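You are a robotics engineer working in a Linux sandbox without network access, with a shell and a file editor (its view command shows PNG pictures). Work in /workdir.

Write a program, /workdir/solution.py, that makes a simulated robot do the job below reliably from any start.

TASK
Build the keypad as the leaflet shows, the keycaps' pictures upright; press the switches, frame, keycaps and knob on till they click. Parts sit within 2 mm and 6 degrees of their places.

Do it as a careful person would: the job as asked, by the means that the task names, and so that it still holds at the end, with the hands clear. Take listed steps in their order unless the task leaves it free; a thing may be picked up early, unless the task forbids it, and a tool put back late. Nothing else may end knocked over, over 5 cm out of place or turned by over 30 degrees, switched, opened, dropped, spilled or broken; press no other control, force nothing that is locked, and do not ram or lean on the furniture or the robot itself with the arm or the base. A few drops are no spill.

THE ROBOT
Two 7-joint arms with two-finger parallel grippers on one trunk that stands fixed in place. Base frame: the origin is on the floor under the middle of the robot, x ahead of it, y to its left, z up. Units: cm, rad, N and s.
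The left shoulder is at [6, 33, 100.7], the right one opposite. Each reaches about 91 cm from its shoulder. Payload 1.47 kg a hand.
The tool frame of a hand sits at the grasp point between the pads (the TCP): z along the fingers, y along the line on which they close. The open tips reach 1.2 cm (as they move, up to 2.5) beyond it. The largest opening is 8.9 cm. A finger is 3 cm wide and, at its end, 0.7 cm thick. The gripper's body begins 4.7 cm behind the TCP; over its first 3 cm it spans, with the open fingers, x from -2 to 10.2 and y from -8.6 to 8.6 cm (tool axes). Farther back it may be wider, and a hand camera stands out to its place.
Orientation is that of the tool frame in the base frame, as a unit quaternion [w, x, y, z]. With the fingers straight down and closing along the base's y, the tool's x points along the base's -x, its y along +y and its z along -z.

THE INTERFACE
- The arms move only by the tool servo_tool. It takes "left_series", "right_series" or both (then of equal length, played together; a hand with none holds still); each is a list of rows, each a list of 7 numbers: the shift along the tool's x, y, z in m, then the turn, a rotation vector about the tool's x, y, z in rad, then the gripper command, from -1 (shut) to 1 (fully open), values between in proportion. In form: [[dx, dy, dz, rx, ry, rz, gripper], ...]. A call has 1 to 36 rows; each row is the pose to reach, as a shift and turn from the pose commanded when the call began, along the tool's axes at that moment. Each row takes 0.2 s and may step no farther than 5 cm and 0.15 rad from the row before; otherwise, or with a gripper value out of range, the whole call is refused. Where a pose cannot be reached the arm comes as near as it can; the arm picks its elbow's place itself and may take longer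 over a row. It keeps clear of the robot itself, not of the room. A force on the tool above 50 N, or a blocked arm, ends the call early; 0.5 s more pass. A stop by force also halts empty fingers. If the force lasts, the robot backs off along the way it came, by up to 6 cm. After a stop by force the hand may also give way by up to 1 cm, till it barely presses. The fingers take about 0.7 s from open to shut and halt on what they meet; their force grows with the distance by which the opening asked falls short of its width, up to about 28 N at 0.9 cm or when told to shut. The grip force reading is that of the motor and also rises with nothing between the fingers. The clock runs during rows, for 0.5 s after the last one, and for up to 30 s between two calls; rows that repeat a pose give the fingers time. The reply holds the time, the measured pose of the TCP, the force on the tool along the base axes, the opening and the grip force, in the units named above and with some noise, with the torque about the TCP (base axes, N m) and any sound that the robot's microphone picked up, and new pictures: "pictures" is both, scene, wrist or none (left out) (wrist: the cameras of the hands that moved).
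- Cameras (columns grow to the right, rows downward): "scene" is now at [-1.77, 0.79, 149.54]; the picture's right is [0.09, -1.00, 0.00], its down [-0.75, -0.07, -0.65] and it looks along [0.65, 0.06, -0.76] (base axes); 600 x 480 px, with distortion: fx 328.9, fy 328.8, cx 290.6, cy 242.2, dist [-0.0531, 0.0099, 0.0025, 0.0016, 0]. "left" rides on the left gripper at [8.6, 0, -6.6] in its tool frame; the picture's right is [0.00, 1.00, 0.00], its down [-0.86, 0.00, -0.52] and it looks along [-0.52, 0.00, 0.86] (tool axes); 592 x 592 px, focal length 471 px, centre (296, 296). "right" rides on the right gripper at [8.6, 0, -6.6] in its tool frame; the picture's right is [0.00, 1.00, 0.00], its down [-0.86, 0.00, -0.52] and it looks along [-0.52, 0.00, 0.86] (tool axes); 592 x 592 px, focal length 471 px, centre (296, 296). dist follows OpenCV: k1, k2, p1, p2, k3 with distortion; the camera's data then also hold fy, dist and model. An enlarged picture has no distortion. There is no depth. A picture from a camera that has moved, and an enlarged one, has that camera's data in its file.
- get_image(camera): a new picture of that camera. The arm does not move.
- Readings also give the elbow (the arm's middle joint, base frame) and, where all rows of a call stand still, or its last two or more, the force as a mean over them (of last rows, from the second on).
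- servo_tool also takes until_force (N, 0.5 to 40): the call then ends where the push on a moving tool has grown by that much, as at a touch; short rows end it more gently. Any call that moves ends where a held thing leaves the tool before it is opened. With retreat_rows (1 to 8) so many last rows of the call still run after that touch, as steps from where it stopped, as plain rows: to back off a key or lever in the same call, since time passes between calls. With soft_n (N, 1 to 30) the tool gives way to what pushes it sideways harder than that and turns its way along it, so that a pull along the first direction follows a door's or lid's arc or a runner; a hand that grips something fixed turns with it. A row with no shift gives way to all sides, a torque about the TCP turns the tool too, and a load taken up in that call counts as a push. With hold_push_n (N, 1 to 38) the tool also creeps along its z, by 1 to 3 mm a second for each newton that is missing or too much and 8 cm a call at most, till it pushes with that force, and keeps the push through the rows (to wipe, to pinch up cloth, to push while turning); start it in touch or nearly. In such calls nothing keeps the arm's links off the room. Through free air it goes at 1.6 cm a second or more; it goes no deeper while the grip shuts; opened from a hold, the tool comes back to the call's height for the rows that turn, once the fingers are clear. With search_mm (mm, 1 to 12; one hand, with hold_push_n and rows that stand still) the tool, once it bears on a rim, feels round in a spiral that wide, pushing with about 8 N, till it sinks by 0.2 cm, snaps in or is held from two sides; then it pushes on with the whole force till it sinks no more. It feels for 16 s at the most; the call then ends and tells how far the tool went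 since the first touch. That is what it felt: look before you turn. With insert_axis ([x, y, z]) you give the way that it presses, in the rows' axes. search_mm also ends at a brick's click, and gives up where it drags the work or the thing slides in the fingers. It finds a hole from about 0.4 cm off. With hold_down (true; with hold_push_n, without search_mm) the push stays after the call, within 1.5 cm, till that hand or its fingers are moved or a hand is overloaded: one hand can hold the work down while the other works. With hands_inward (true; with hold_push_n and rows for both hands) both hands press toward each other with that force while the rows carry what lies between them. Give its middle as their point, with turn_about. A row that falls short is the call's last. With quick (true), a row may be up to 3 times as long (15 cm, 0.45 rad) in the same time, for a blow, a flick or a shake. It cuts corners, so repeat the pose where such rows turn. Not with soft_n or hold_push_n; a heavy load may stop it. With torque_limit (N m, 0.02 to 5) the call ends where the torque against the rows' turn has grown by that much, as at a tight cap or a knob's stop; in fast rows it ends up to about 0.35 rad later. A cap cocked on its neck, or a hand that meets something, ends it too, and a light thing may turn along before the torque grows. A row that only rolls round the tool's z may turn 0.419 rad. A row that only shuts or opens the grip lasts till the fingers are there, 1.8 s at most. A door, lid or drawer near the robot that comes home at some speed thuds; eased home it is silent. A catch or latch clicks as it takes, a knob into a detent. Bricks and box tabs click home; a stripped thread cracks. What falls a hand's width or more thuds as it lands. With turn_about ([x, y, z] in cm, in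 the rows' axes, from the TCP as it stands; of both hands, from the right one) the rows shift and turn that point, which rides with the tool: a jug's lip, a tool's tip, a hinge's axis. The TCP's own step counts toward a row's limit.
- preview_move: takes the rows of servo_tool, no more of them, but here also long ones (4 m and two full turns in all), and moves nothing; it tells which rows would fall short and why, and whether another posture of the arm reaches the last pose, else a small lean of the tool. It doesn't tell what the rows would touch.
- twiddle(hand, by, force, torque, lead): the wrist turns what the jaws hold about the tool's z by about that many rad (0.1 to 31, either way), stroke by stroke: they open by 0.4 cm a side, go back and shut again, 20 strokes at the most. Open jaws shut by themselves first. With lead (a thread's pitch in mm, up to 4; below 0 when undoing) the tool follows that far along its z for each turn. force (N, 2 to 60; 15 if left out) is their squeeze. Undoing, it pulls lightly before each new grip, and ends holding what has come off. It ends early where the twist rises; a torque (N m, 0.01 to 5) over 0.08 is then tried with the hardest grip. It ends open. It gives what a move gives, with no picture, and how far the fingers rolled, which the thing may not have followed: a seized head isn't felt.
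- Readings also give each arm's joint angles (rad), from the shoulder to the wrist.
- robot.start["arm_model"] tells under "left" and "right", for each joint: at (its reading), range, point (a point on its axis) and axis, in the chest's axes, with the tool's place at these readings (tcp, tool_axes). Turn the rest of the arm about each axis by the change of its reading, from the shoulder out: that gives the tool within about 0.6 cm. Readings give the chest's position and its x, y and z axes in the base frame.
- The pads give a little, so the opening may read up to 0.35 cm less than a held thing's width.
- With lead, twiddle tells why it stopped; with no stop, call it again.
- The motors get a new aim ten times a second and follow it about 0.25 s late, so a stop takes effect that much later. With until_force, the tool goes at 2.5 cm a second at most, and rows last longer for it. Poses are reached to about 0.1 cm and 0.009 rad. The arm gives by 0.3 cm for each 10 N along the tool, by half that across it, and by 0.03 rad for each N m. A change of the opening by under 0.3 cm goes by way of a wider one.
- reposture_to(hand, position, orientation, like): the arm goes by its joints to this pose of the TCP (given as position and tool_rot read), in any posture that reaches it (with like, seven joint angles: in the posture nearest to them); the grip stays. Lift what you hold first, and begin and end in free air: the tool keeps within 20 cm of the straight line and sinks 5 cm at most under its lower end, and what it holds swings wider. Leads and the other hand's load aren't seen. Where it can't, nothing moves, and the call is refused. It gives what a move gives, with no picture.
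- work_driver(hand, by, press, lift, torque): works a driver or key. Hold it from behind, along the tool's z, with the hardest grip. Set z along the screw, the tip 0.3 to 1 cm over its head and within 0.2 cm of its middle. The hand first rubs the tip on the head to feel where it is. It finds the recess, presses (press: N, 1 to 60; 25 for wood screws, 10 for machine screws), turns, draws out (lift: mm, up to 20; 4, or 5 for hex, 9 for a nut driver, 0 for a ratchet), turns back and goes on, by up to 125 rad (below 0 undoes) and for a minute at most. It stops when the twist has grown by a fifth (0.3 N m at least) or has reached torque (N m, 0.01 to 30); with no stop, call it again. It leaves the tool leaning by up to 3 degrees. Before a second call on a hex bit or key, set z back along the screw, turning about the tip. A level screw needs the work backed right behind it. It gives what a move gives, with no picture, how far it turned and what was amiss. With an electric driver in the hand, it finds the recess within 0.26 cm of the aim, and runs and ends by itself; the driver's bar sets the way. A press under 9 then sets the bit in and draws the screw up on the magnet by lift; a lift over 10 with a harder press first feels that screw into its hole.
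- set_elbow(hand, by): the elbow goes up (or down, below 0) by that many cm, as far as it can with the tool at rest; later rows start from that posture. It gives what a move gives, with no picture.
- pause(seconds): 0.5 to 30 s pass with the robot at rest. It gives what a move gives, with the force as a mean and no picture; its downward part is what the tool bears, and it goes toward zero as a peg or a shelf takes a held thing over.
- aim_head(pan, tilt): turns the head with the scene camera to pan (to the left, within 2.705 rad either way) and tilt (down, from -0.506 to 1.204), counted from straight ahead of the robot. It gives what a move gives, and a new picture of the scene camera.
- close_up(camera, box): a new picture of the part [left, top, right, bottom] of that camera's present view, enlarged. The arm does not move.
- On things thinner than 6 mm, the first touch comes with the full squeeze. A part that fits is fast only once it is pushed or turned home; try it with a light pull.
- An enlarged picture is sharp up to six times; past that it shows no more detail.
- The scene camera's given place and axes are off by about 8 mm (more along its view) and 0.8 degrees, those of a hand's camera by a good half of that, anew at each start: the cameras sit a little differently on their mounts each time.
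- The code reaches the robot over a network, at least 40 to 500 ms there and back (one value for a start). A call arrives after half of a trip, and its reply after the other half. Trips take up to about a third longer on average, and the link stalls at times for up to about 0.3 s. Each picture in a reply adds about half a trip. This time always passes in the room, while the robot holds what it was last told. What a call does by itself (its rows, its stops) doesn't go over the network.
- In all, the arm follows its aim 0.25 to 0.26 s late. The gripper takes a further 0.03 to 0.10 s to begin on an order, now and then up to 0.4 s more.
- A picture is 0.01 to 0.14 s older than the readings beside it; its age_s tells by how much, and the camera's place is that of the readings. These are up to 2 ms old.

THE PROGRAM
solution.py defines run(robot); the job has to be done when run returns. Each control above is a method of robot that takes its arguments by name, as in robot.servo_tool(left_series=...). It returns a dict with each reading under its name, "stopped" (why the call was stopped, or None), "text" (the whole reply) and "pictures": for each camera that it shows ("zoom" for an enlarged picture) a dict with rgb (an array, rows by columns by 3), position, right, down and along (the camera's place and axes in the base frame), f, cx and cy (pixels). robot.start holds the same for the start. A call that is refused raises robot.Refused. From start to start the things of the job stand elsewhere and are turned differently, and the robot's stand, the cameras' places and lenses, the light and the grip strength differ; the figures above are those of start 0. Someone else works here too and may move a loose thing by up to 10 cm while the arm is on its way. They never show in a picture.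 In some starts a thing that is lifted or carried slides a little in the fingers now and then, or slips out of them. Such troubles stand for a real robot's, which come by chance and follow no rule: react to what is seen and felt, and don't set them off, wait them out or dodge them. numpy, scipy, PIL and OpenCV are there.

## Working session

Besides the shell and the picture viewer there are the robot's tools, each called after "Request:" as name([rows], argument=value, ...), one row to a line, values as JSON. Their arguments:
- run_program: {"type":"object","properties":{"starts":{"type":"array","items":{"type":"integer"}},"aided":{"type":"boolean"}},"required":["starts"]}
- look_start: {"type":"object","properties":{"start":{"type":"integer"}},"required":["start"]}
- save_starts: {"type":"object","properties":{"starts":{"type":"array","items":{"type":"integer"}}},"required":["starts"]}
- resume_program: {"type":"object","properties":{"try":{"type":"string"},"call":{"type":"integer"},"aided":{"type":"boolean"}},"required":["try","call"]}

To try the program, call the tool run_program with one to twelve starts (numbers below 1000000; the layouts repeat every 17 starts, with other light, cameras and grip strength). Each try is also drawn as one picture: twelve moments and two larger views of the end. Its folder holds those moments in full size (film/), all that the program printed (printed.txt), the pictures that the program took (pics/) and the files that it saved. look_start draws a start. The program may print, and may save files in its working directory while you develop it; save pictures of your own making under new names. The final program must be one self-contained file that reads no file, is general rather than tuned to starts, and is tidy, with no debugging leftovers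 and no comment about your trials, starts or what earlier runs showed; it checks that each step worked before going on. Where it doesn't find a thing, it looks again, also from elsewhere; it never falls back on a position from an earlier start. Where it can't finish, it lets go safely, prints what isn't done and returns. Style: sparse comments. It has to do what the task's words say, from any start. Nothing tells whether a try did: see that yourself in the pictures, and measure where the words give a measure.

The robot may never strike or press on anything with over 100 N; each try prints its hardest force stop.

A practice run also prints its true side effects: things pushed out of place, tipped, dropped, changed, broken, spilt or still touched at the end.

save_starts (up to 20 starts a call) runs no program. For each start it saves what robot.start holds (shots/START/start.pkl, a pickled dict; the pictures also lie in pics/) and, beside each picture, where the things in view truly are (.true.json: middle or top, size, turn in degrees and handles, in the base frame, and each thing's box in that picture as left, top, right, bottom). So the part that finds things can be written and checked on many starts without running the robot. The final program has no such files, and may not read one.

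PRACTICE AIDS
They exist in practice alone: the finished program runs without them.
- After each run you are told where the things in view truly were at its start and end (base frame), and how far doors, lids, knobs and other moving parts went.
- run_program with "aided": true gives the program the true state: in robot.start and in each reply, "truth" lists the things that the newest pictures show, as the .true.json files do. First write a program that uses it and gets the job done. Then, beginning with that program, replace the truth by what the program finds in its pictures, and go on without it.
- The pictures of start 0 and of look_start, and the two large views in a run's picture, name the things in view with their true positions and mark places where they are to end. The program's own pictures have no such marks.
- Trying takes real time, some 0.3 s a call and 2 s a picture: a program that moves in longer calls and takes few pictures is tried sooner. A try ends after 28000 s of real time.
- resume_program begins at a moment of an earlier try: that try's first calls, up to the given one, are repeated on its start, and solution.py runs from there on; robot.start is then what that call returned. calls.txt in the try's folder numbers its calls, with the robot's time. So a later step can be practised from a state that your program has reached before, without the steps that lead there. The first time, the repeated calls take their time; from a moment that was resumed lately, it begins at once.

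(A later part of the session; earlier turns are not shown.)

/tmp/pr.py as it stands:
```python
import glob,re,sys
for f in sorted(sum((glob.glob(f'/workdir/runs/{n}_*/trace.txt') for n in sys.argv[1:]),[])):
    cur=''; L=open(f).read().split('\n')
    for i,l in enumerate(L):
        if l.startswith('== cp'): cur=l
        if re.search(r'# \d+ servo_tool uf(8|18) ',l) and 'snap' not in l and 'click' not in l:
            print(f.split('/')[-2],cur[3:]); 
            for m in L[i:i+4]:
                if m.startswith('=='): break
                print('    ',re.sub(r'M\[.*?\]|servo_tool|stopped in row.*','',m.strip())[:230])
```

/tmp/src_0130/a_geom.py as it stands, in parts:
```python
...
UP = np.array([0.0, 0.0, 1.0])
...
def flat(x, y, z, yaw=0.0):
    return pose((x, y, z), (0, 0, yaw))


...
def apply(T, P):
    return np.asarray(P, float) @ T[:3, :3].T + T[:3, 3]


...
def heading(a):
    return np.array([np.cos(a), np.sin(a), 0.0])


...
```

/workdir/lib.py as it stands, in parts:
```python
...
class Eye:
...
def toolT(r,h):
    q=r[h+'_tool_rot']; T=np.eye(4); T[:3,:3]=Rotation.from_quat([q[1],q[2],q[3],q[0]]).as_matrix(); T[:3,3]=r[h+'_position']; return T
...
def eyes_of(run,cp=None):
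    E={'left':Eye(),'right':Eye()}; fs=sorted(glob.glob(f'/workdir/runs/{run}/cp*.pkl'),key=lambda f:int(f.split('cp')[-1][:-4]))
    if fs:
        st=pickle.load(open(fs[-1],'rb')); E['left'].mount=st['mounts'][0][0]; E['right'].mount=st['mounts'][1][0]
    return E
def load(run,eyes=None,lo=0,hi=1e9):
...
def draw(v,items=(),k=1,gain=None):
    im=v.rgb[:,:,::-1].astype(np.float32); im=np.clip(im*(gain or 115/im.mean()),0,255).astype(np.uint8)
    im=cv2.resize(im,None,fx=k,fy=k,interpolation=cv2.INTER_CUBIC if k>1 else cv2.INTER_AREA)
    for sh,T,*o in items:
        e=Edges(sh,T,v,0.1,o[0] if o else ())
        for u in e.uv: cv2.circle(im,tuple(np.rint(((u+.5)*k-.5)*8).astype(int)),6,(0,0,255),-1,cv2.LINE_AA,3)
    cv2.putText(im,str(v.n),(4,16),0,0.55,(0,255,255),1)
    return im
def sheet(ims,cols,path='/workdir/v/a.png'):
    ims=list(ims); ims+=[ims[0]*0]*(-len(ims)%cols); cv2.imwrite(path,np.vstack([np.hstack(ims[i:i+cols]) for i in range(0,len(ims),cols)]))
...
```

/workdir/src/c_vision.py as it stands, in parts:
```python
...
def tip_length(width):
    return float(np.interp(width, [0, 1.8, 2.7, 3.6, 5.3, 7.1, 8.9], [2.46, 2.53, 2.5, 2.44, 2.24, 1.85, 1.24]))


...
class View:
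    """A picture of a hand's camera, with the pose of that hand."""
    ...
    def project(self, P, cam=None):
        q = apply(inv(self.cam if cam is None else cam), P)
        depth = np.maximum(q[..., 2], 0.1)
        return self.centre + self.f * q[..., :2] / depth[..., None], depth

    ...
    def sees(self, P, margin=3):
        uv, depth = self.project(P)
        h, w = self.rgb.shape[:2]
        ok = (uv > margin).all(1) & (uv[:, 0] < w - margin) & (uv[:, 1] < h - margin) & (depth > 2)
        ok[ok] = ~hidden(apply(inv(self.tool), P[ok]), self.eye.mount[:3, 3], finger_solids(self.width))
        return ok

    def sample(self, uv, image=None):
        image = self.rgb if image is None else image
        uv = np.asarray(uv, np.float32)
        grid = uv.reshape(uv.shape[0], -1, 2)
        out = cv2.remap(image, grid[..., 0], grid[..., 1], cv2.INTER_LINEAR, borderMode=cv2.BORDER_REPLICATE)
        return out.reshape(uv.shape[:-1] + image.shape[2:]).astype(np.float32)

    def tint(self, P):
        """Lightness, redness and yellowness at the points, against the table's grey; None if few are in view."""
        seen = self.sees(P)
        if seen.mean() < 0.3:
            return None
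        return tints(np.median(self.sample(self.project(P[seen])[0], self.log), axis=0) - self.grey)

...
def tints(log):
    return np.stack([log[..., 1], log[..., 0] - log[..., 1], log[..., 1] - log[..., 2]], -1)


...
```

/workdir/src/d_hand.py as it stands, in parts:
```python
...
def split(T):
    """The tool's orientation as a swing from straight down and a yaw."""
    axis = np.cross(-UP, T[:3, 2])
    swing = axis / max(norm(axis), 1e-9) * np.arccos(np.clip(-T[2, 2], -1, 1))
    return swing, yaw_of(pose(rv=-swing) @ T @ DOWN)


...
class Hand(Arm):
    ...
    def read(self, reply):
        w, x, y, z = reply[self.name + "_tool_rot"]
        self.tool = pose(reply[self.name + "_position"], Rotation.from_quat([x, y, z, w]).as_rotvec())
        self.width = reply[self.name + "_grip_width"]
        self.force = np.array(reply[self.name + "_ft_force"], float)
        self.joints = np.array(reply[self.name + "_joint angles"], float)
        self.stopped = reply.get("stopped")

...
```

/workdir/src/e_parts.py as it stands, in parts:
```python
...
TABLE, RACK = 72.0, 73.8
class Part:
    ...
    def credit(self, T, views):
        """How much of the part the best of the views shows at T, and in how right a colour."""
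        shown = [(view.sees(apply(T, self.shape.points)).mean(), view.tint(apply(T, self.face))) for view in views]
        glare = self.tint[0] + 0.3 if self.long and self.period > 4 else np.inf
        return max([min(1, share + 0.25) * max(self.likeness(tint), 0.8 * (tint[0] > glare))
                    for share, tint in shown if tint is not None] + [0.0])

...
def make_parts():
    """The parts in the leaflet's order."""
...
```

View /workdir/v/a.png

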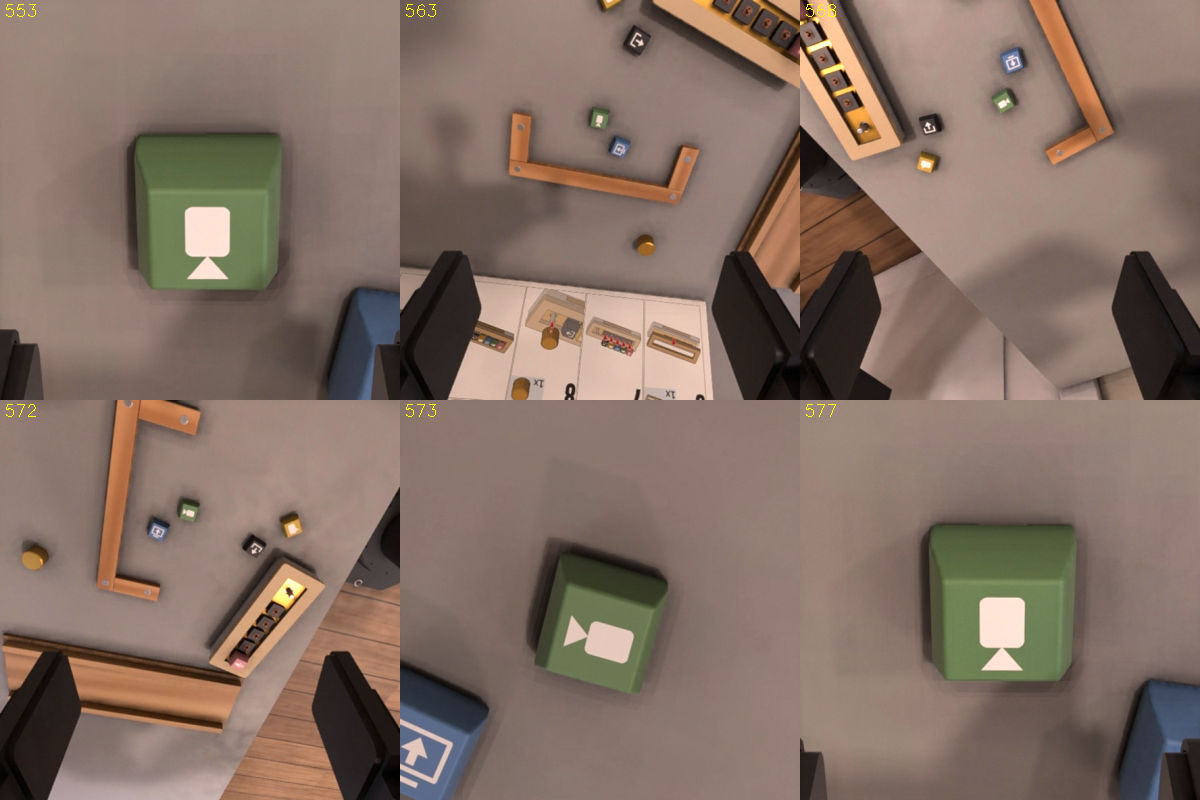

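```bash
cd /workdir; export OMP_NUM_THREADS=1; sed -n 91,122p runs/031_start307/trace.txt | cut -c1-170; echo; sed -n '/install pad/,/install board/p' runs/031_start312/trace.txt | grep -v "^    find.*32 ->" | cut -c1-170 | head -40; echo; grep -B4 -A6 "TROUBLE" runs/031_start318/trace.txt | grep -v recognise| cut -c1-170; echo;  grep -B4 -A6 "TROUBLE" runs/031_start320/trace.txt | cut -c1-170; python3 /tmp/pr.py 031
```

```text
== cp 227 t 461.9 install plate
    refit 231 -> ([71.91 18.48 73.8 ]rv[  0.    0.  -88.8],0.917)
  confirm 231 plate [71.98 18.45 73.8 ]rv[  0.    0.  -88.4] -> None
    settle 234 -> True
  take 235 plate 0.084 L [71.98 18.45 73.8 ]rv[  0.    0.  -88.4] G(w3.61,l0.00) -> None
      # 237 servo_tool stopped in row 12 (left hand): the held thing left the tool; the commanded pose is now the measured one
== cp 241 t 488.6 g plate
    find 254 plate [75.95 -2.07 72.  ] 32 -> ([64.  2. 72.]rv[  -0.    -0.  -106.9],0.975)
    find 254 plate [75.95 -2.07 73.8 ] 32 -> ([63.34  1.74 73.8 ]rv[  -0.    -0.  -107.1],0.477)
    find 254 plate [75.95 -2.07 73.  ] 32 -> ([63.6   1.86 73.  ]rv[  -0.    -0.  -106.9],0.537)
    perch 263 -> ([64.05  2.04 72.  ]rv[  -0.   -0. -107.],0.900)
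  study 263 plate [64.  2. 72.] -> None
  locate 263 plate -> None
== cp 263 t 540.9 install plate
    refit 266 -> ([64.02  2.06 72.  ]rv[  -0.    -0.  -106.9],0.963)
  confirm 266 plate [64.05  2.04 72.  ]rv[  -0.   -0. -107.] -> None
  take 271 plate 2.820 L [64.05  2.04 72.  ]rv[  -0.   -0. -107.] G(w3.61,l0.00) -> None
    fit sight [ 0.04  0.   -0.1 ]rv[-0.  -0.3 -0.1] 0.9
    fit sight [ 0.  0. -0.]rv[ 0.  0. -0.] 0.9
    fit see_keypad [-0.02 -0.02  0.  ]rv[ 0.  0. -0.] 0.99
    settle 278 -> True
  line_up 278 -> ([55.61  2.81 75.98]rv[-141.6 -110.8   -0.4],.)
    settle 293 -> False
  feel 301 -5.500 1.571 1.710 -> 0.270
  feel 306 3.200 1.571 1.710 -> 0.090
  feel 311 -5.500 1.571 1.710 -> 0.270
      # 312 servo_tool ufNone z4.15 F[-0.6, 0.0, 3.5] M[0.05, 0.04, 0.01] w0.02
  rub 312 -5.500 0.300 -> None
  feel 315 -5.500 1.571 1.710 -> -0.010
  feel 320 3.200 1.571 1.710 -> 0.000
  bed 320 plate -> None
    truth

== cp 150 t 311.2 install pad
    refit 153 -> ([57.32 25.5  73.8 ]rv[  -0.    -0.  -101.9],0.003)
    find 153 pad [57.32 25.6  73.8 ] 1.500 -> (None,0.000)
  confirm 153 TROUBLE the pad is not where it was
  take 153 TROUBLE the pad is not where it was
== cp 156 t 321.6 g pad
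    perch 177 -> ([57.31 25.48 73.8 ]rv[ 0.   0.  78.1],0.676)
  study 177 pad [57.3  25.48 73.8 ] -> None
  locate 177 pad -> None
== cp 177 t 369.8 install pad
    refit 181 -> ([57.32 25.51 73.8 ]rv[  -0.    -0.  -101.9],0.003)
    find 181 pad [57.31 25.48 73.8 ] 1.500 -> (None,0.000)
  confirm 181 TROUBLE the pad is not where it was
  take 181 TROUBLE the pad is not where it was
== cp 184 t 396.7 g pad
    perch 203 -> ([57.31 25.5  73.8 ]rv[ 0.   0.  78.1],0.890)
  study 203 pad [57.32 25.5  73.8 ] -> None
  locate 203 pad -> None
== cp 203 t 433.0 install pad
    refit 206 -> ([57.32 25.54 73.8 ]rv[  -0.    -0.  -101.8],0.485)
    find 206 pad [57.31 25.5  73.8 ] 1.500 -> ([57.32 25.54 73.8 ]rv[ 0.   0.  78.2],0.529)
  confirm 206 pad [57.31 25.5  73.8 ]rv[  -0.    -0.  -101.9] -> None
    settle 209 -> True
  take 210 pad 3.021 L [57.31 25.5  73.8 ]rv[  -0.    -0.  -101.9] G(w2.54,l0.00) -> None
    fit sight [-0.06  0.    0.01]rv[-0.  -0.3  0. ] 0.38
    fit sight [-0.  0.  0.]rv[ 0.  0. -0.] 0.93
    fit see_keypad [-0.03  0.02  0.  ]rv[0. 0. 0.] 0.97
    settle 222 -> True
  line_up 222 -> ([57.32  3.89 74.83]rv[-117.  -136.5   -0.3],.)
    settle 224 -> True
  feel 233 -4.300 0 0.710 -> 0.010
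  feel 238 4.300 0 0.710 -> 0.030
  bed 238 pad -> None
== cp 238 t 491.9 install board

  free_place 385 G(w2.01,l0.70) [0.88] -> [64.1   3.44 74.86]rv[-168.8   -1.5  -61.6]
  lower 390 [64.1   3.44 74.86]rv[-168.8   -1.5  -61.6] -> 0.039
== cp 393 t 700.7 install switch
    refit 397 -> ([64.43  3.48 72.  ]rv[  0.   -0.  -89.2],0.915)
  confirm 397 TROUBLE the switch has moved
  take 397 TROUBLE the switch has moved
== cp 400 t 711.8 install switch
    refit 403 -> ([64.42  3.47 72.  ]rv[  0.   -0.  -89.6],0.939)
  confirm 403 switch [64.43  3.48 72.  ]rv[  0.   -0.  -89.2] -> None
    settle 405 -> True
  take 406 switch 0.011 L [64.43  3.48 72.  ]rv[  0.   -0.  -89.2] G(w1.56,l0.00) -> None
    fit sight [-0.02  0.    0.  ]rv[-0.  -0.   0.8] 0.97
--
== cp 423 t 745.3 install frame
    refit 427 -> ([81.16 24.35 73.8 ]rv[  0.    0.  -89.9],0.942)
  confirm 427 frame [81.11 24.27 73.8 ]rv[  0.   0. -90.] -> None
    settle 431 -> True
  take 435 TROUBLE the frame is not gripped as it should be
== cp 438 t 769.2 g frame
    find 448 frame [84.26 26.94 72.  ] 32 -> ([82.73 24.82 72.  ]rv[ 0.   0.  90.6],0.461)
    find 448 frame [84.26 26.94 73.8 ] 32 -> ([81.67 24.37 73.8 ]rv[ 0.   0.  90.6],0.917)
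    find 448 frame [84.26 26.94 73.  ] 32 -> ([82.21 24.15 73.  ]rv[ 0.   0.  90.7],0.768)
    perch 458 -> ([81.7  24.36 73.8 ]rv[ 0.   0.  90.6],0.968)
  study 458 frame [81.67 24.37 73.8 ] -> None
--
  line_up 520 -> ([57.18  7.   77.05]rv[ 116.7 -137.    -0. ],[[-0.77 -0.    2.67]])
      # 521 servo_tool uf8 z5.09 F[-0.1, 0.6, 1.3] M[0.02, 0.03, 0.04] w1.8 / heard: snap
== cp 524 t 919.8 install camera
    find 533 camera [ 68.77 -23.1   72.  ] 1.500 -> (None,0.000)
  confirm 533 TROUBLE the camera is not where it was
  take 533 TROUBLE the camera is not where it was
== cp 536 t 937.2 g camera
  locate 549 camera -> None
== cp 549 t 965.5 install camera
    find 553 camera [ 76.39 -22.48  72.  ] 1.500 -> ([ 76.39 -22.53  72.  ]rv[  0.    0.  -53.5],0.988)
  confirm 553 camera [ 76.39 -22.48  72.  ]rv[  0.   0. -54.] -> None

  feel 155 4.300 0 0.710 -> -0.010
  bed 155 pad -> None
== cp 155 t 332.5 install board
    refit 159 -> ([63.84 28.58 73.8 ]rv[  -0.    -0.  -107.7],0.952)
  confirm 159 TROUBLE the board has moved
  take 159 TROUBLE the board has moved
== cp 162 t 346.6 install board
    refit 165 -> ([63.83 28.56 73.8 ]rv[  -0.    -0.  -107.8],0.951)
  confirm 165 board [63.84 28.58 73.8 ]rv[  -0.    -0.  -107.7] -> None
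    settle 168 -> True
  take 169 board 4.679 L [63.84 28.58 73.8 ]rv[  -0.    -0.  -107.7] G(w1.21,l0.00) -> None
    fit sight [ 0.04  0.   -0.1 ]rv[ 0.  -0.2  0. ] 0.39
031_start311 cp 416 t 776.0 install frame
     # 432  uf8 z4.21 F[-0.5, 0.3, 0.4]  w5.39
     # 433  ufNone z3.93 F[-0.4, -0.3, 0.4]  w5.39 / the left tool went since the first touch: [-0.11, 0.05, -0.28] / heard: snap / 
     truth
031_start322 cp 423 t 830.3 install frame
     # 441  uf8 z4.22 F[-0.4, 0.8, 1.0]  w5.38
     # 442  ufNone z3.91 F[0.9, 0.3, 0.2]  w5.38 / the right tool went since the first touch: [-0.13, 0.06, -0.28] / heard: snap / 
     truth
```

```bash
cd /workdir; export OMP_NUM_THREADS=1; python3 - <<'E'
exec(open('/workdir/lib.py').read())
L=pickle.load(open('runs/031_start318/log.pkl','rb'))
for n in range(428,438):
    k,kw,r=L[n-1]; h='left' if 'left_series' in kw else 'right'; T=toolT(r,h); print(n,k,kw.get('until_force'),r[h+'_position'],np.round(np.degrees(split(T)[1])),split(T)[0],r[h+'_ft_force'],r[h+'_grip_width'],round((kw[h+'_series'][-1][6]+1)*4.44,2),(r['stopped'] or '')[:30])
del L
V=load('031_start312',lo=150,hi=215); print(list(V))
p=make_parts()[1]; T=flat(57.32,25.5,73.8,np.radians(-101.9))
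for k,v in V.items(): print(k,v.grey,v.tint(apply(T,p.face)),round(p.credit(T,[v]),2))
ks=[153,171,173,175,177,206]; ks=[k for k in ks if k in V]
sheet([draw(V[k],k=400/len(V[k].rgb),gain=1) for k in ks],3)
E
```

```text
428 servo_tool None [78.35, 24.41, 78.31] 90.0 [-0.006 -0.301  0.   ] [0.8, 0.2, -0.2] 2.9 2.85 
429 servo_tool 4 [78.39, 24.39, 76.64] 90.0 [-0.004 -0.302  0.   ] [-0.5, 0.3, -0.5] 2.9 2.85 
430 servo_tool None [78.39, 24.38, 76.63] 90.0 [ 0.003 -0.301  0.   ] [-0.5, -1.1, -0.1] 2.9 2.85 
431 servo_tool None [78.38, 24.28, 76.6] 90.0 [ 0.003 -0.301  0.   ] [0.0, -0.2, -0.1] 2.9 2.85 
432 servo_tool None [78.5, 24.25, 76.9] 90.0 [ 0.005 -0.305  0.   ] [-0.7, 0.3, 5.3] 0.54 0.55 
433 servo_tool None [78.49, 24.25, 76.92] 90.0 [ 0.005 -0.305  0.   ] [-0.3, 0.2, -0.1] 2.9 2.85 
434 servo_tool None [78.43, 24.37, 77.19] 90.0 [ 0.005 -0.297  0.   ] [-0.1, 0.5, -0.1] 2.9 2.85 
435 servo_tool None [78.47, 24.29, 81.19] 90.0 [ 0.005 -0.297  0.   ] [0.5, 0.3, -0.6] 2.9 2.85 
436 servo_tool None [78.47, 24.28, 81.18] 90.0 [ 0.005 -0.297  0.   ] [-0.2, -0.3, 0.5] 2.9 2.85 
437 servo_tool None [78.47, 24.25, 81.68] 90.0 [ 0.005 -0.297  0.   ] [-0.4, 0.2, -0.1] 2.9 2.85 
[150, 153, 159, 162, 164, 166, 168, 170, 173, 175, 177, 181, 186, 188, 190, 192, 194, 197, 199, 201, 203, 206, 214]
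150 [4.787 4.522 4.394] None 0.0
153 [4.443 4.575 4.5  ] [-0.556  0.369 -0.018] 0.0
159 [4.92  4.644 4.511] [-0.55  -0.024 -0.082] 1.0
162 [4.97  4.762 4.727] [-0.729  0.037  0.02 ] 0.99
164 [5.017 4.691 4.466] [-0.561 -0.082 -0.154] 0.91
166 [4.736 4.419 4.22 ] [-0.378 -0.08  -0.137] 0.96
168 [4.812 4.489 4.277] [-0.393 -0.075 -0.159] 0.9
170 [4.86  4.511 4.248] [-0.489 -0.112 -0.197] 0.67
173 [4.605 4.585 4.466] [-0.478  0.227 -0.068] 0.13
175 [5.004 4.959 4.804] [-0.833  0.191 -0.087] 0.25
177 [4.687 4.762 4.549] [-0.775  0.321 -0.156] 0.01
181 [4.419 4.543 4.454] [-0.569  0.373 -0.031] 0.0
186 [4.898 4.605 4.466] [-0.503 -0.054 -0.08 ] 1.0
188 [5.043 4.836 4.804] [-0.732  0.042  0.024] 0.97
190 [5.056 4.727 4.511] [-0.563 -0.079 -0.156] 0.91
192 [4.575 4.564 4.419] [-0.476  0.231 -0.079] 0.12
194 [4.812 4.489 4.277] [-0.395 -0.074 -0.161] 0.9
197 [4.804 4.466 4.205] [-0.496 -0.09  -0.203] 0.7
199 [4.644 4.564 4.5  ] [-0.464  0.164 -0.012] 0.39
201 [5.278 5.209 5.066] [-1.063  0.172 -0.088] 0.23
203 [4.575 4.625 4.394] [-0.652  0.292 -0.163] 0.03
206 [4.875 4.792 4.687] [-0.79   0.171 -0.048] 0.35
214 [4.516 4.317 4.277] None 0.0
```

View /workdir/v/a.png

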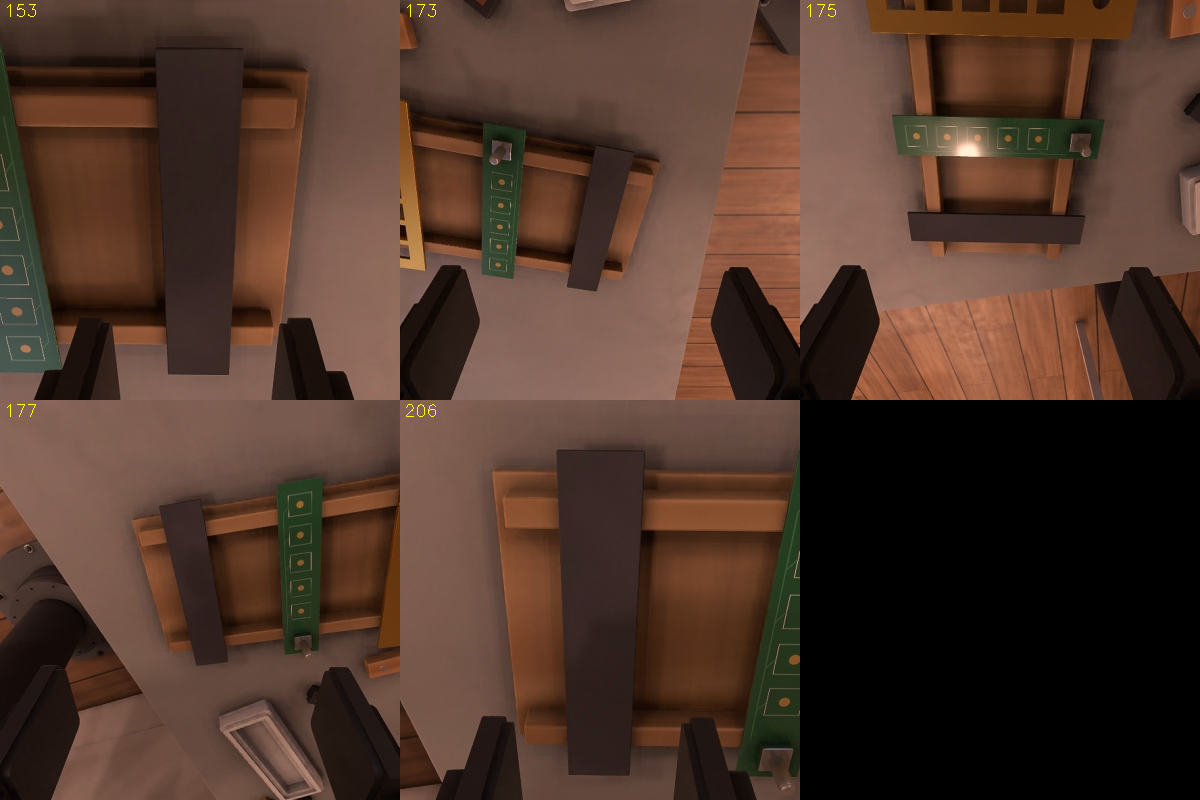

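```bash
cd /workdir; export OMP_NUM_THREADS=1; cat > /tmp/c1.py <<'E'
exec(open('/workdir/lib.py').read())
import gc
out={}
for run in sys.argv[1:]:
    log=pickle.load(open(f'/workdir/runs/{run}/log.pkl','rb')); eyes=eyes_of(run); last=None; R={'left':[],'right':[]}
    fs=sorted(glob.glob(f'/workdir/runs/{run}/cp*.pkl'),key=lambda f:int(f.split('cp')[-1][:-4])); st=pickle.load(open(fs[0],'rb'))
    small=np.array([s[0][:3,3] for s in st['parts'][4:9]+st['parts'][10:] if s[0] is not None]); c=small.mean(0)
    G=np.array([(x,y,0) for x in np.arange(-9,9.1,1) for y in np.arange(-12,12.1,1)])+c
    for n,(k,kw,r) in enumerate(log,1):
        if 'left_position' in r: last=r
        if k!='get_image': continue
        h=kw['camera']; pic=r['pictures'][h]; v=View({**pic,'rgb':cv2.imdecode(pic['rgb'],1)},toolT(last,h),last[h+'_grip_width'],eyes[h])
        ok=v.sees(G)
        if ok.sum()<60: continue
        t=np.median(tints(v.sample(v.project(G[ok])[0],v.log)),0)
        F=apply(v.tool,[(1.5,s*(v.width/2+y),z) for s in(-1,1) for y in (0.2,0.4,0.6) for z in np.linspace(tip_length(v.width)-2.5,tip_length(v.width)-0.5,6)])
        f=np.median(tints(np.log(v.sample(v.project(F)[0])+1)),0)
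        R[h].append(np.r_[t,f,tints(v.grey)-t])
    for h,a in R.items():
        if a: a=np.array(a); print(run[4:],h[0],len(a),'table',np.median(a[:,:3],0).round(2),'sd',a[:,:3].std(0).round(2),'finger',np.median(a[:,3:6],0).round(2),'sd',a[:,4:6].std(0).round(2),'err',np.abs(a[:,6:]).max(0).round(2),flush=True)
    del log; gc.collect()
E
python3 /tmp/c1.py $(ls runs | grep -E '^(030|031)_')
```

```text
start205 l 19 table [ 4.63  0.04 -0.01] sd [0.08 0.01 0.01] finger [ 3.22  0.04 -0.03] sd [0.05 0.04] err [0.2  0.04 0.04]
start205 r 28 table [ 4.64  0.03 -0.02] sd [0.06 0.   0.01] finger [3.09 0.   0.  ] sd [0.05 0.05] err [0.17 0.01 0.02]
start206 l 12 table [4.43 0.06 0.03] sd [0.09 0.03 0.05] finger [2.79 0.15 0.06] sd [0.06 0.02] err [0.17 0.11 0.18]
start206 r 24 table [4.49 0.05 0.03] sd [0.08 0.01 0.  ] finger [3.09 0.09 0.04] sd [0.03 0.02] err [0.31 0.04 0.02]
start207 r 41 table [ 4.57  0.   -0.04] sd [0.11 0.01 0.  ] finger [ 3.14  0.03 -0.08] sd [0.04 0.03] err [0.65 0.02 0.03]
start208 l 8 table [ 4.33  0.06 -0.01] sd [0.05 0.01 0.01] finger [2.71 0.06 0.  ] sd [0.07 0.  ] err [0.12 0.02 0.02]
start208 r 51 table [ 4.51 -0.02 -0.02] sd [0.08 0.01 0.01] finger [ 3.09 -0.09 -0.04] sd [0.04 0.05] err [0.23 0.05 0.03]
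start211 l 16 table [ 4.63  0.02 -0.01] sd [0.05 0.01 0.01] finger [3.1 0.  0. ] sd [0.04 0.03] err [0.15 0.02 0.03]
start211 r 24 table [ 4.6   0.   -0.01] sd [0.08 0.   0.01] finger [ 3.07  0.   -0.02] sd [0.04 0.05] err [0.16 0.02 0.03]
start213 l 16 table [4.4  0.11 0.04] sd [0.07 0.01 0.01] finger [2.9  0.19 0.02] sd [0.06 0.05] err [0.15 0.03 0.04]
start213 r 23 table [4.45 0.1  0.05] sd [0.09 0.   0.01] finger [2.94 0.16 0.05] sd [0.05 0.03] err [0.16 0.01 0.03]
start214 l 8 table [4.65 0.09 0.04] sd [0.05 0.03 0.04] finger [3.29 0.14 0.04] sd [0.03 0.02] err [0.13 0.07 0.14]
start214 r 23 table [4.65 0.07 0.04] sd [0.09 0.   0.01] finger [3.26 0.1  0.04] sd [0.04 0.03] err [0.3  0.02 0.02]
start215 l 12 table [4.59 0.08 0.04] sd [0.05 0.02 0.04] finger [3.16 0.15 0.04] sd [0.04 0.02] err [0.14 0.1  0.16]
start215 r 24 table [ 4.81 -0.04 -0.01] sd [0.11 0.   0.01] finger [ 3.5  -0.07 -0.03] sd [0.02 0.04] err [0.28 0.07 0.05]
start217 r 24 table [4.67 0.07 0.04] sd [0.08 0.   0.  ] finger [3.25 0.13 0.04] sd [0.05 0.05] err [0.15 0.01 0.03]
start218 l 28 table [ 4.64 -0.02 -0.01] sd [0.07 0.02 0.03] finger [ 3.26  0.   -0.03] sd [0.03 0.04] err [0.16 0.08 0.15]
start218 r 16 table [ 4.65 -0.01 -0.02] sd [0.06 0.   0.01] finger [ 3.43 -0.03 -0.05] sd [0.03 0.02] err [0.18 0.02 0.03]
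start219 l 20 table [4.54 0.05 0.01] sd [0.06 0.01 0.02] finger [3.01 0.09 0.05] sd [0.03 0.03] err [0.24 0.04 0.06]
start219 r 29 table [4.71 0.04 0.01] sd [0.13 0.   0.01] finger [3.14 0.08 0.  ] sd [0.04 0.02] err [0.23 0.02 0.02]
start220 r 25 table [ 4.76  0.   -0.02] sd [0.08 0.01 0.01] finger [ 3.37  0.   -0.03] sd [0.03 0.03] err [0.18 0.03 0.02]
start306 l 9 table [ 4.47  0.03 -0.02] sd [0.07 0.06 0.1 ] finger [3.09 0.   0.  ] sd [0.05 0.04] err [0.25 0.19 0.29]
start306 r 19 table [ 4.59  0.03 -0.02] sd [0.11 0.01 0.01] finger [3.2  0.04 0.  ] sd [0.02 0.03] err [0.28 0.02 0.03]
start307 l 18 table [4.56 0.09 0.04] sd [0.1  0.03 0.05] finger [3.18 0.14 0.04] sd [0.05 0.03] err [0.24 0.14 0.21]
start307 r 56 table [4.68 0.13 0.06] sd [0.07 0.   0.  ] finger [3.04 0.21 0.05] sd [0.02 0.04] err [0.27 0.01 0.02]
start308 l 14 table [ 4.55 -0.   -0.07] sd [0.08 0.03 0.05] finger [ 2.9  0.  -0.1] sd [0.05 0.06] err [0.26 0.07 0.09]
start308 r 25 table [4.59 0.03 0.04] sd [0.09 0.02 0.01] finger [3.14 0.07 0.04] sd [0.05 0.05] err [0.28 0.09 0.03]
start309 r 34 table [4.73 0.09 0.03] sd [0.12 0.01 0.01] finger [3.33 0.13 0.03] sd [0.03 0.03] err [0.63 0.05 0.04]
start310 l 9 table [4.53 0.05 0.01] sd [0.05 0.   0.01] finger [2.94 0.11 0.04] sd [0.03 0.03] err [0.12 0.01 0.02]
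start310 r 31 table [ 4.67  0.   -0.01] sd [0.09 0.   0.  ] finger [ 3.31  0.   -0.04] sd [0.03 0.02] err [0.23 0.02 0.02]
start311 l 18 table [4.49 0.07 0.03] sd [0.08 0.03 0.05] finger [2.8  0.15 0.06] sd [0.04 0.03] err [0.19 0.11 0.17]
start311 r 20 table [4.73 0.03 0.01] sd [0.1 0.  0. ] finger [3.26 0.07 0.  ] sd [0.03 0.02] err [0.18 0.01 0.01]
start312 l 15 table [4.45 0.26 0.14] sd [0.12 0.01 0.01] finger [2.94 0.46 0.25] sd [0.06 0.07] err [0.22 0.33 0.09]
start312 r 30 table [4.57 0.09 0.04] sd [0.06 0.   0.  ] finger [3.11 0.15 0.04] sd [0.03 0.03] err [0.2  0.02 0.02]
start314 l 15 table [4.48 0.07 0.03] sd [0.07 0.   0.  ] finger [3.04 0.13 0.04] sd [0.05 0.02] err [0.27 0.02 0.02]
start314 r 21 table [4.56 0.04 0.01] sd [0.11 0.01 0.01] finger [3.2  0.07 0.  ] sd [0.03 0.03] err [0.29 0.04 0.02]
start318 l 9 table [4.53 0.06 0.03] sd [0.08 0.03 0.05] finger [3.18 0.09 0.04] sd [0.06 0.02] err [0.2  0.09 0.14]
start318 r 25 table [4.5  0.02 0.  ] sd [0.11 0.01 0.  ] finger [2.94 0.   0.  ] sd [0.03 0.02] err [0.3  0.02 0.01]
start319 r 33 table [4.55 0.05 0.01] sd [0.07 0.   0.01] finger [3.09 0.09 0.  ] sd [0.06 0.04] err [0.23 0.01 0.02]
start320 l 6 table [4.43 0.08 0.04] sd [0.05 0.   0.  ] finger [3.04 0.14 0.  ] sd [0.04 0.02] err [0.24 0.02 0.03]
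start320 r 17 table [4.47 0.07 0.03] sd [0.08 0.   0.01] finger [3.14 0.09 0.  ] sd [0.03 0.02] err [0.22 0.02 0.03]
start322 r 27 table [ 4.72  0.   -0.06] sd [0.08 0.   0.01] finger [ 3.47 -0.03 -0.11] sd [0.04 0.04] err [0.22 0.02 0.03]
```

Request:
save_starts(starts=[205,206,207,208,211,213,214,215,218,219,306,307,308,310,311,312,314,318,320,322])

```text
shots/205: start.pkl, pics/000_scene.true.json, pics/000_right.true.json, pics/000_left.true.json
shots/206: start.pkl, pics/000_scene.true.json, pics/000_right.true.json, pics/000_left.true.json
shots/207: start.pkl, pics/000_scene.true.json, pics/000_right.true.json, pics/000_left.true.json
shots/208: start.pkl, pics/000_scene.true.json, pics/000_right.true.json, pics/000_left.true.json
shots/211: start.pkl, pics/000_scene.true.json, pics/000_right.true.json, pics/000_left.true.json
shots/213: start.pkl, pics/000_scene.true.json, pics/000_right.true.json, pics/000_left.true.json
shots/214: start.pkl, pics/000_scene.true.json, pics/000_right.true.json, pics/000_left.true.json
shots/215: start.pkl, pics/000_scene.true.json, pics/000_right.true.json, pics/000_left.true.json
shots/218: start.pkl, pics/000_scene.true.json, pics/000_right.true.json, pics/000_left.true.json
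shots/219: start.pkl, pics/000_scene.true.json, pics/000_right.true.json, pics/000_left.true.json
shots/306: start.pkl, pics/000_scene.true.json, pics/000_right.true.json, pics/000_left.true.json
shots/307: start.pkl, pics/000_scene.true.json, pics/000_right.true.json, pics/000_left.true.json
shots/308: start.pkl, pics/000_scene.true.json, pics/000_right.true.json, pics/000_left.true.json
shots/310: start.pkl, pics/000_scene.true.json, pics/000_right.true.json, pics/000_left.true.json
shots/311: start.pkl, pics/000_scene.true.json, pics/000_right.true.json, pics/000_left.true.json
shots/312: start.pkl, pics/000_scene.true.json, pics/000_right.true.json, pics/000_left.true.json
shots/314: start.pkl, pics/000_scene.true.json, pics/000_right.true.json, pics/000_left.true.json
shots/318: start.pkl, pics/000_scene.true.json, pics/000_right.true.json, pics/000_left.true.json
shots/320: start.pkl, pics/000_scene.true.json, pics/000_right.true.json, pics/000_left.true.json
shots/322: start.pkl, pics/000_scene.true.json, pics/000_right.true.json, pics/000_left.true.json
```

Request:
save_starts(starts=[400,401,402,403,404,405,406,407,408,409,410,411,412,413,414,415,416,417,418,419])

```text
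shots/400: start.pkl, pics/000_scene.true.json, pics/000_right.true.json, pics/000_left.true.json
shots/401: start.pkl, pics/000_scene.true.json, pics/000_right.true.json, pics/000_left.true.json
shots/402: start.pkl, pics/000_scene.true.json, pics/000_right.true.json, pics/000_left.true.json
shots/403: start.pkl, pics/000_scene.true.json, pics/000_right.true.json, pics/000_left.true.json
shots/404: start.pkl, pics/000_scene.true.json, pics/000_right.true.json, pics/000_left.true.json
shots/405: start.pkl, pics/000_scene.true.json, pics/000_right.true.json, pics/000_left.true.json
shots/406: start.pkl, pics/000_scene.true.json, pics/000_right.true.json, pics/000_left.true.json
shots/407: start.pkl, pics/000_scene.true.json, pics/000_right.true.json, pics/000_left.true.json
shots/408: start.pkl, pics/000_scene.true.json, pics/000_right.true.json, pics/000_left.true.json
shots/409: start.pkl, pics/000_scene.true.json, pics/000_right.true.json, pics/000_left.true.json
shots/410: start.pkl, pics/000_scene.true.json, pics/000_right.true.json, pics/000_left.true.json
shots/411: start.pkl, pics/000_scene.true.json, pics/000_right.true.json, pics/000_left.true.json
shots/412: start.pkl, pics/000_scene.true.json, pics/000_right.true.json, pics/000_left.true.json
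shots/413: start.pkl, pics/000_scene.true.json, pics/000_right.true.json, pics/000_left.true.json
shots/414: start.pkl, pics/000_scene.true.json, pics/000_right.true.json, pics/000_left.true.json
shots/415: start.pkl, pics/000_scene.true.json, pics/000_right.true.json, pics/000_left.true.json
shots/416: start.pkl, pics/000_scene.true.json, pics/000_right.true.json, pics/000_left.true.json
shots/417: start.pkl, pics/000_scene.true.json, pics/000_right.true.json, pics/000_left.true.json
shots/418: start.pkl, pics/000_scene.true.json, pics/000_right.true.json, pics/000_left.true.json
shots/419: start.pkl, pics/000_scene.true.json, pics/000_right.true.json, pics/000_left.true.json
```

Request:
save_starts(starts=[420,421,422,423,424,425,426,427,428,429,430,431,432,433,434,435,436,437,438,439])

```text
shots/420: start.pkl, pics/000_scene.true.json, pics/000_right.true.json, pics/000_left.true.json
shots/421: start.pkl, pics/000_scene.true.json, pics/000_right.true.json, pics/000_left.true.json
shots/422: start.pkl, pics/000_scene.true.json, pics/000_right.true.json, pics/000_left.true.json
shots/423: start.pkl, pics/000_scene.true.json, pics/000_right.true.json, pics/000_left.true.json
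shots/424: start.pkl, pics/000_scene.true.json, pics/000_right.true.json, pics/000_left.true.json
shots/425: start.pkl, pics/000_scene.true.json, pics/000_right.true.json, pics/000_left.true.json
shots/426: start.pkl, pics/000_scene.true.json, pics/000_right.true.json, pics/000_left.true.json
shots/427: start.pkl, pics/000_scene.true.json, pics/000_right.true.json, pics/000_left.true.json
shots/428: start.pkl, pics/000_scene.true.json, pics/000_right.true.json, pics/000_left.true.json
shots/429: start.pkl, pics/000_scene.true.json, pics/000_right.true.json, pics/000_left.true.json
shots/430: start.pkl, pics/000_scene.true.json, pics/000_right.true.json, pics/000_left.true.json
shots/431: start.pkl, pics/000_scene.true.json, pics/000_right.true.json, pics/000_left.true.json
shots/432: start.pkl, pics/000_scene.true.json, pics/000_right.true.json, pics/000_left.true.json
shots/433: start.pkl, pics/000_scene.true.json, pics/000_right.true.json, pics/000_left.true.json
shots/434: start.pkl, pics/000_scene.true.json, pics/000_right.true.json, pics/000_left.true.json
shots/435: start.pkl, pics/000_scene.true.json, pics/000_right.true.json, pics/000_left.true.json
shots/436: start.pkl, pics/000_scene.true.json, pics/000_right.true.json, pics/000_left.true.json
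shots/437: start.pkl, pics/000_scene.true.json, pics/000_right.true.json, pics/000_left.true.json
shots/438: start.pkl, pics/000_scene.true.json, pics/000_right.true.json, pics/000_left.true.json
shots/439: start.pkl, pics/000_scene.true.json, pics/000_right.true.json, pics/000_left.true.json
```

Request:
save_starts(starts=[440,441,442,443,444,445,446,447,448,449,450,451,452,453,454,455,456,457,458,459])

```text
shots/440: start.pkl, pics/000_scene.true.json, pics/000_right.true.json, pics/000_left.true.json
shots/441: start.pkl, pics/000_scene.true.json, pics/000_right.true.json, pics/000_left.true.json
shots/442: start.pkl, pics/000_scene.true.json, pics/000_right.true.json, pics/000_left.true.json
shots/443: start.pkl, pics/000_scene.true.json, pics/000_right.true.json, pics/000_left.true.json
shots/444: start.pkl, pics/000_scene.true.json, pics/000_right.true.json, pics/000_left.true.json
shots/445: start.pkl, pics/000_scene.true.json, pics/000_right.true.json, pics/000_left.true.json
shots/446: start.pkl, pics/000_scene.true.json, pics/000_right.true.json, pics/000_left.true.json
shots/447: start.pkl, pics/000_scene.true.json, pics/000_right.true.json, pics/000_left.true.json
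shots/448: start.pkl, pics/000_scene.true.json, pics/000_right.true.json, pics/000_left.true.json
shots/449: start.pkl, pics/000_scene.true.json, pics/000_right.true.json, pics/000_left.true.json
shots/450: start.pkl, pics/000_scene.true.json, pics/000_right.true.json, pics/000_left.true.json
shots/451: start.pkl, pics/000_scene.true.json, pics/000_right.true.json, pics/000_left.true.json
shots/452: start.pkl, pics/000_scene.true.json, pics/000_right.true.json, pics/000_left.true.json
shots/453: start.pkl, pics/000_scene.true.json, pics/000_right.true.json, pics/000_left.true.json
shots/454: start.pkl, pics/000_scene.true.json, pics/000_right.true.json, pics/000_left.true.json
shots/455: start.pkl, pics/000_scene.true.json, pics/000_right.true.json, pics/000_left.true.json
shots/456: start.pkl, pics/000_scene.true.json, pics/000_right.true.json, pics/000_left.true.json
shots/457: start.pkl, pics/000_scene.true.json, pics/000_right.true.json, pics/000_left.true.json
shots/458: start.pkl, pics/000_scene.true.json, pics/000_right.true.json, pics/000_left.true.json
shots/459: start.pkl, pics/000_scene.true.json, pics/000_right.true.json, pics/000_left.true.json
```

```bash
cd /workdir; export OMP_NUM_THREADS=1; cat > /tmp/c2.py <<'E'
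exec(open('/workdir/lib.py').read())
import os
rows=[]
for d in sorted(glob.glob('shots/*'),key=lambda d:int(d[6:])):
    st=pickle.load(open(d+'/start.pkl','rb'))
    for h in('left','right'):
        v=View(st['pictures'][h],toolT(st,h),st[h+'_grip_width'],Eye()); w=v.width
        F=np.array([(x,s*(w/2),z) for s in(-1,1) for x in np.linspace(-1,1,15) for z in np.linspace(tip_length(w)-2.5,tip_length(w)-0.6,15)])
        uv=v.project(apply(v.tool,F))[0]; px=v.sample(uv); f=px.mean(0)
        G=np.array([(x,y,0) for x in np.arange(-12,12.1,0.5) for y in np.arange(-25,25.1,0.5)])@flat(0,0,0,st['head pan, tilt'][0])[:3,:3].T+68*heading(st['head pan, tilt'][0])+TABLE*UP
        ok=v.sees(G); t=np.full(3,np.nan); 
        if ok.sum()>300:
            P=v.sample(v.project(G[ok])[0],cv2.blur(v.rgb.astype(np.float32),(3,3))); t=np.median(tints(np.log(P+1)),0)
        g=v.rgb.astype(np.float32).mean(2); noise=np.median(np.abs(g-cv2.blur(g,(3,3))))
        sharp=np.percentile(np.abs(np.diff(g,axis=1)),99.9)/g.mean()
        rows.append((int(d[6:]),h=='left',*tints(np.log(f)),*t,noise,sharp,g.mean()))
R=np.array(rows,float); pickle.dump(R,open('/tmp/casts.pkl','wb')); ok=~np.isnan(R[:,5]); print(len(R),ok.sum())
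for a in (1,2):
    A=np.c_[R[ok,2+a],np.ones(ok.sum())]; x=np.linalg.lstsq(A,R[ok,5+a],rcond=None)[0]; e=A@x-R[ok,5+a]; print(x,np.median(np.abs(e)),np.sort(np.abs(e))[-8:])
for c,nm in ((2,'finger light'),(3,'red'),(4,'yellow'),(5,'table light'),(8,'noise'),(9,'sharp')):
    S=R[~np.isnan(R[:,c])]; S=S[S[:,c].argsort()]; f=lambda r:f"{int(r[0])}{'RL'[int(r[1])]}:{r[c]:.2f}"
    print(nm,*map(f,S[:5]),'... med %.2f ...'%np.median(S[:,c]),*map(f,S[-6:]))
E
python3 /tmp/c2.py
```

```text
194 194
[0.711 0.013] 0.014070410452149486 [0.058 0.059 0.059 0.065 0.077 0.079 0.09  0.098]
[0.547 0.015] 0.02092337165871321 [0.088 0.095 0.095 0.097 0.1   0.125 0.243 0.26 ]
finger light 318R:2.99 207R:3.04 458R:3.06 409R:3.09 13R:3.14 ... med 3.53 ... 215L:4.07 439L:4.09 406L:4.09 211L:4.13 413L:4.15 434R:4.18
red 450L:-0.46 444L:-0.06 452L:-0.05 215R:-0.04 423L:-0.04 ... med 0.06 ... 445L:0.19 307R:0.19 404L:0.20 402L:0.24 456L:0.26 312L:0.39
yellow 450L:-0.29 452L:-0.15 308L:-0.14 0L:-0.12 440R:-0.11 ... med -0.02 ... 456L:0.12 16R:0.12 434R:0.12 455R:0.14 16L:0.17 312L:0.19
table light 208L:4.12 445L:4.13 436L:4.20 9L:4.21 416L:4.23 ... med 4.44 ... 322R:4.72 412R:4.73 215R:4.73 413R:4.74 444R:4.75 322L:4.80
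noise 207R:0.44 409R:0.44 456R:0.44 433R:0.44 451R:0.44 ... med 0.52 ... 449L:0.63 444L:0.63 439L:0.63 415L:0.67 411L:0.67 451L:0.67
sharp 13L:0.35 311R:0.35 314R:0.37 207R:0.37 450L:0.37 ... med 0.68 ... 443R:1.26 457L:1.26 208L:1.28 11L:1.29 447L:1.35 449L:1.41
```

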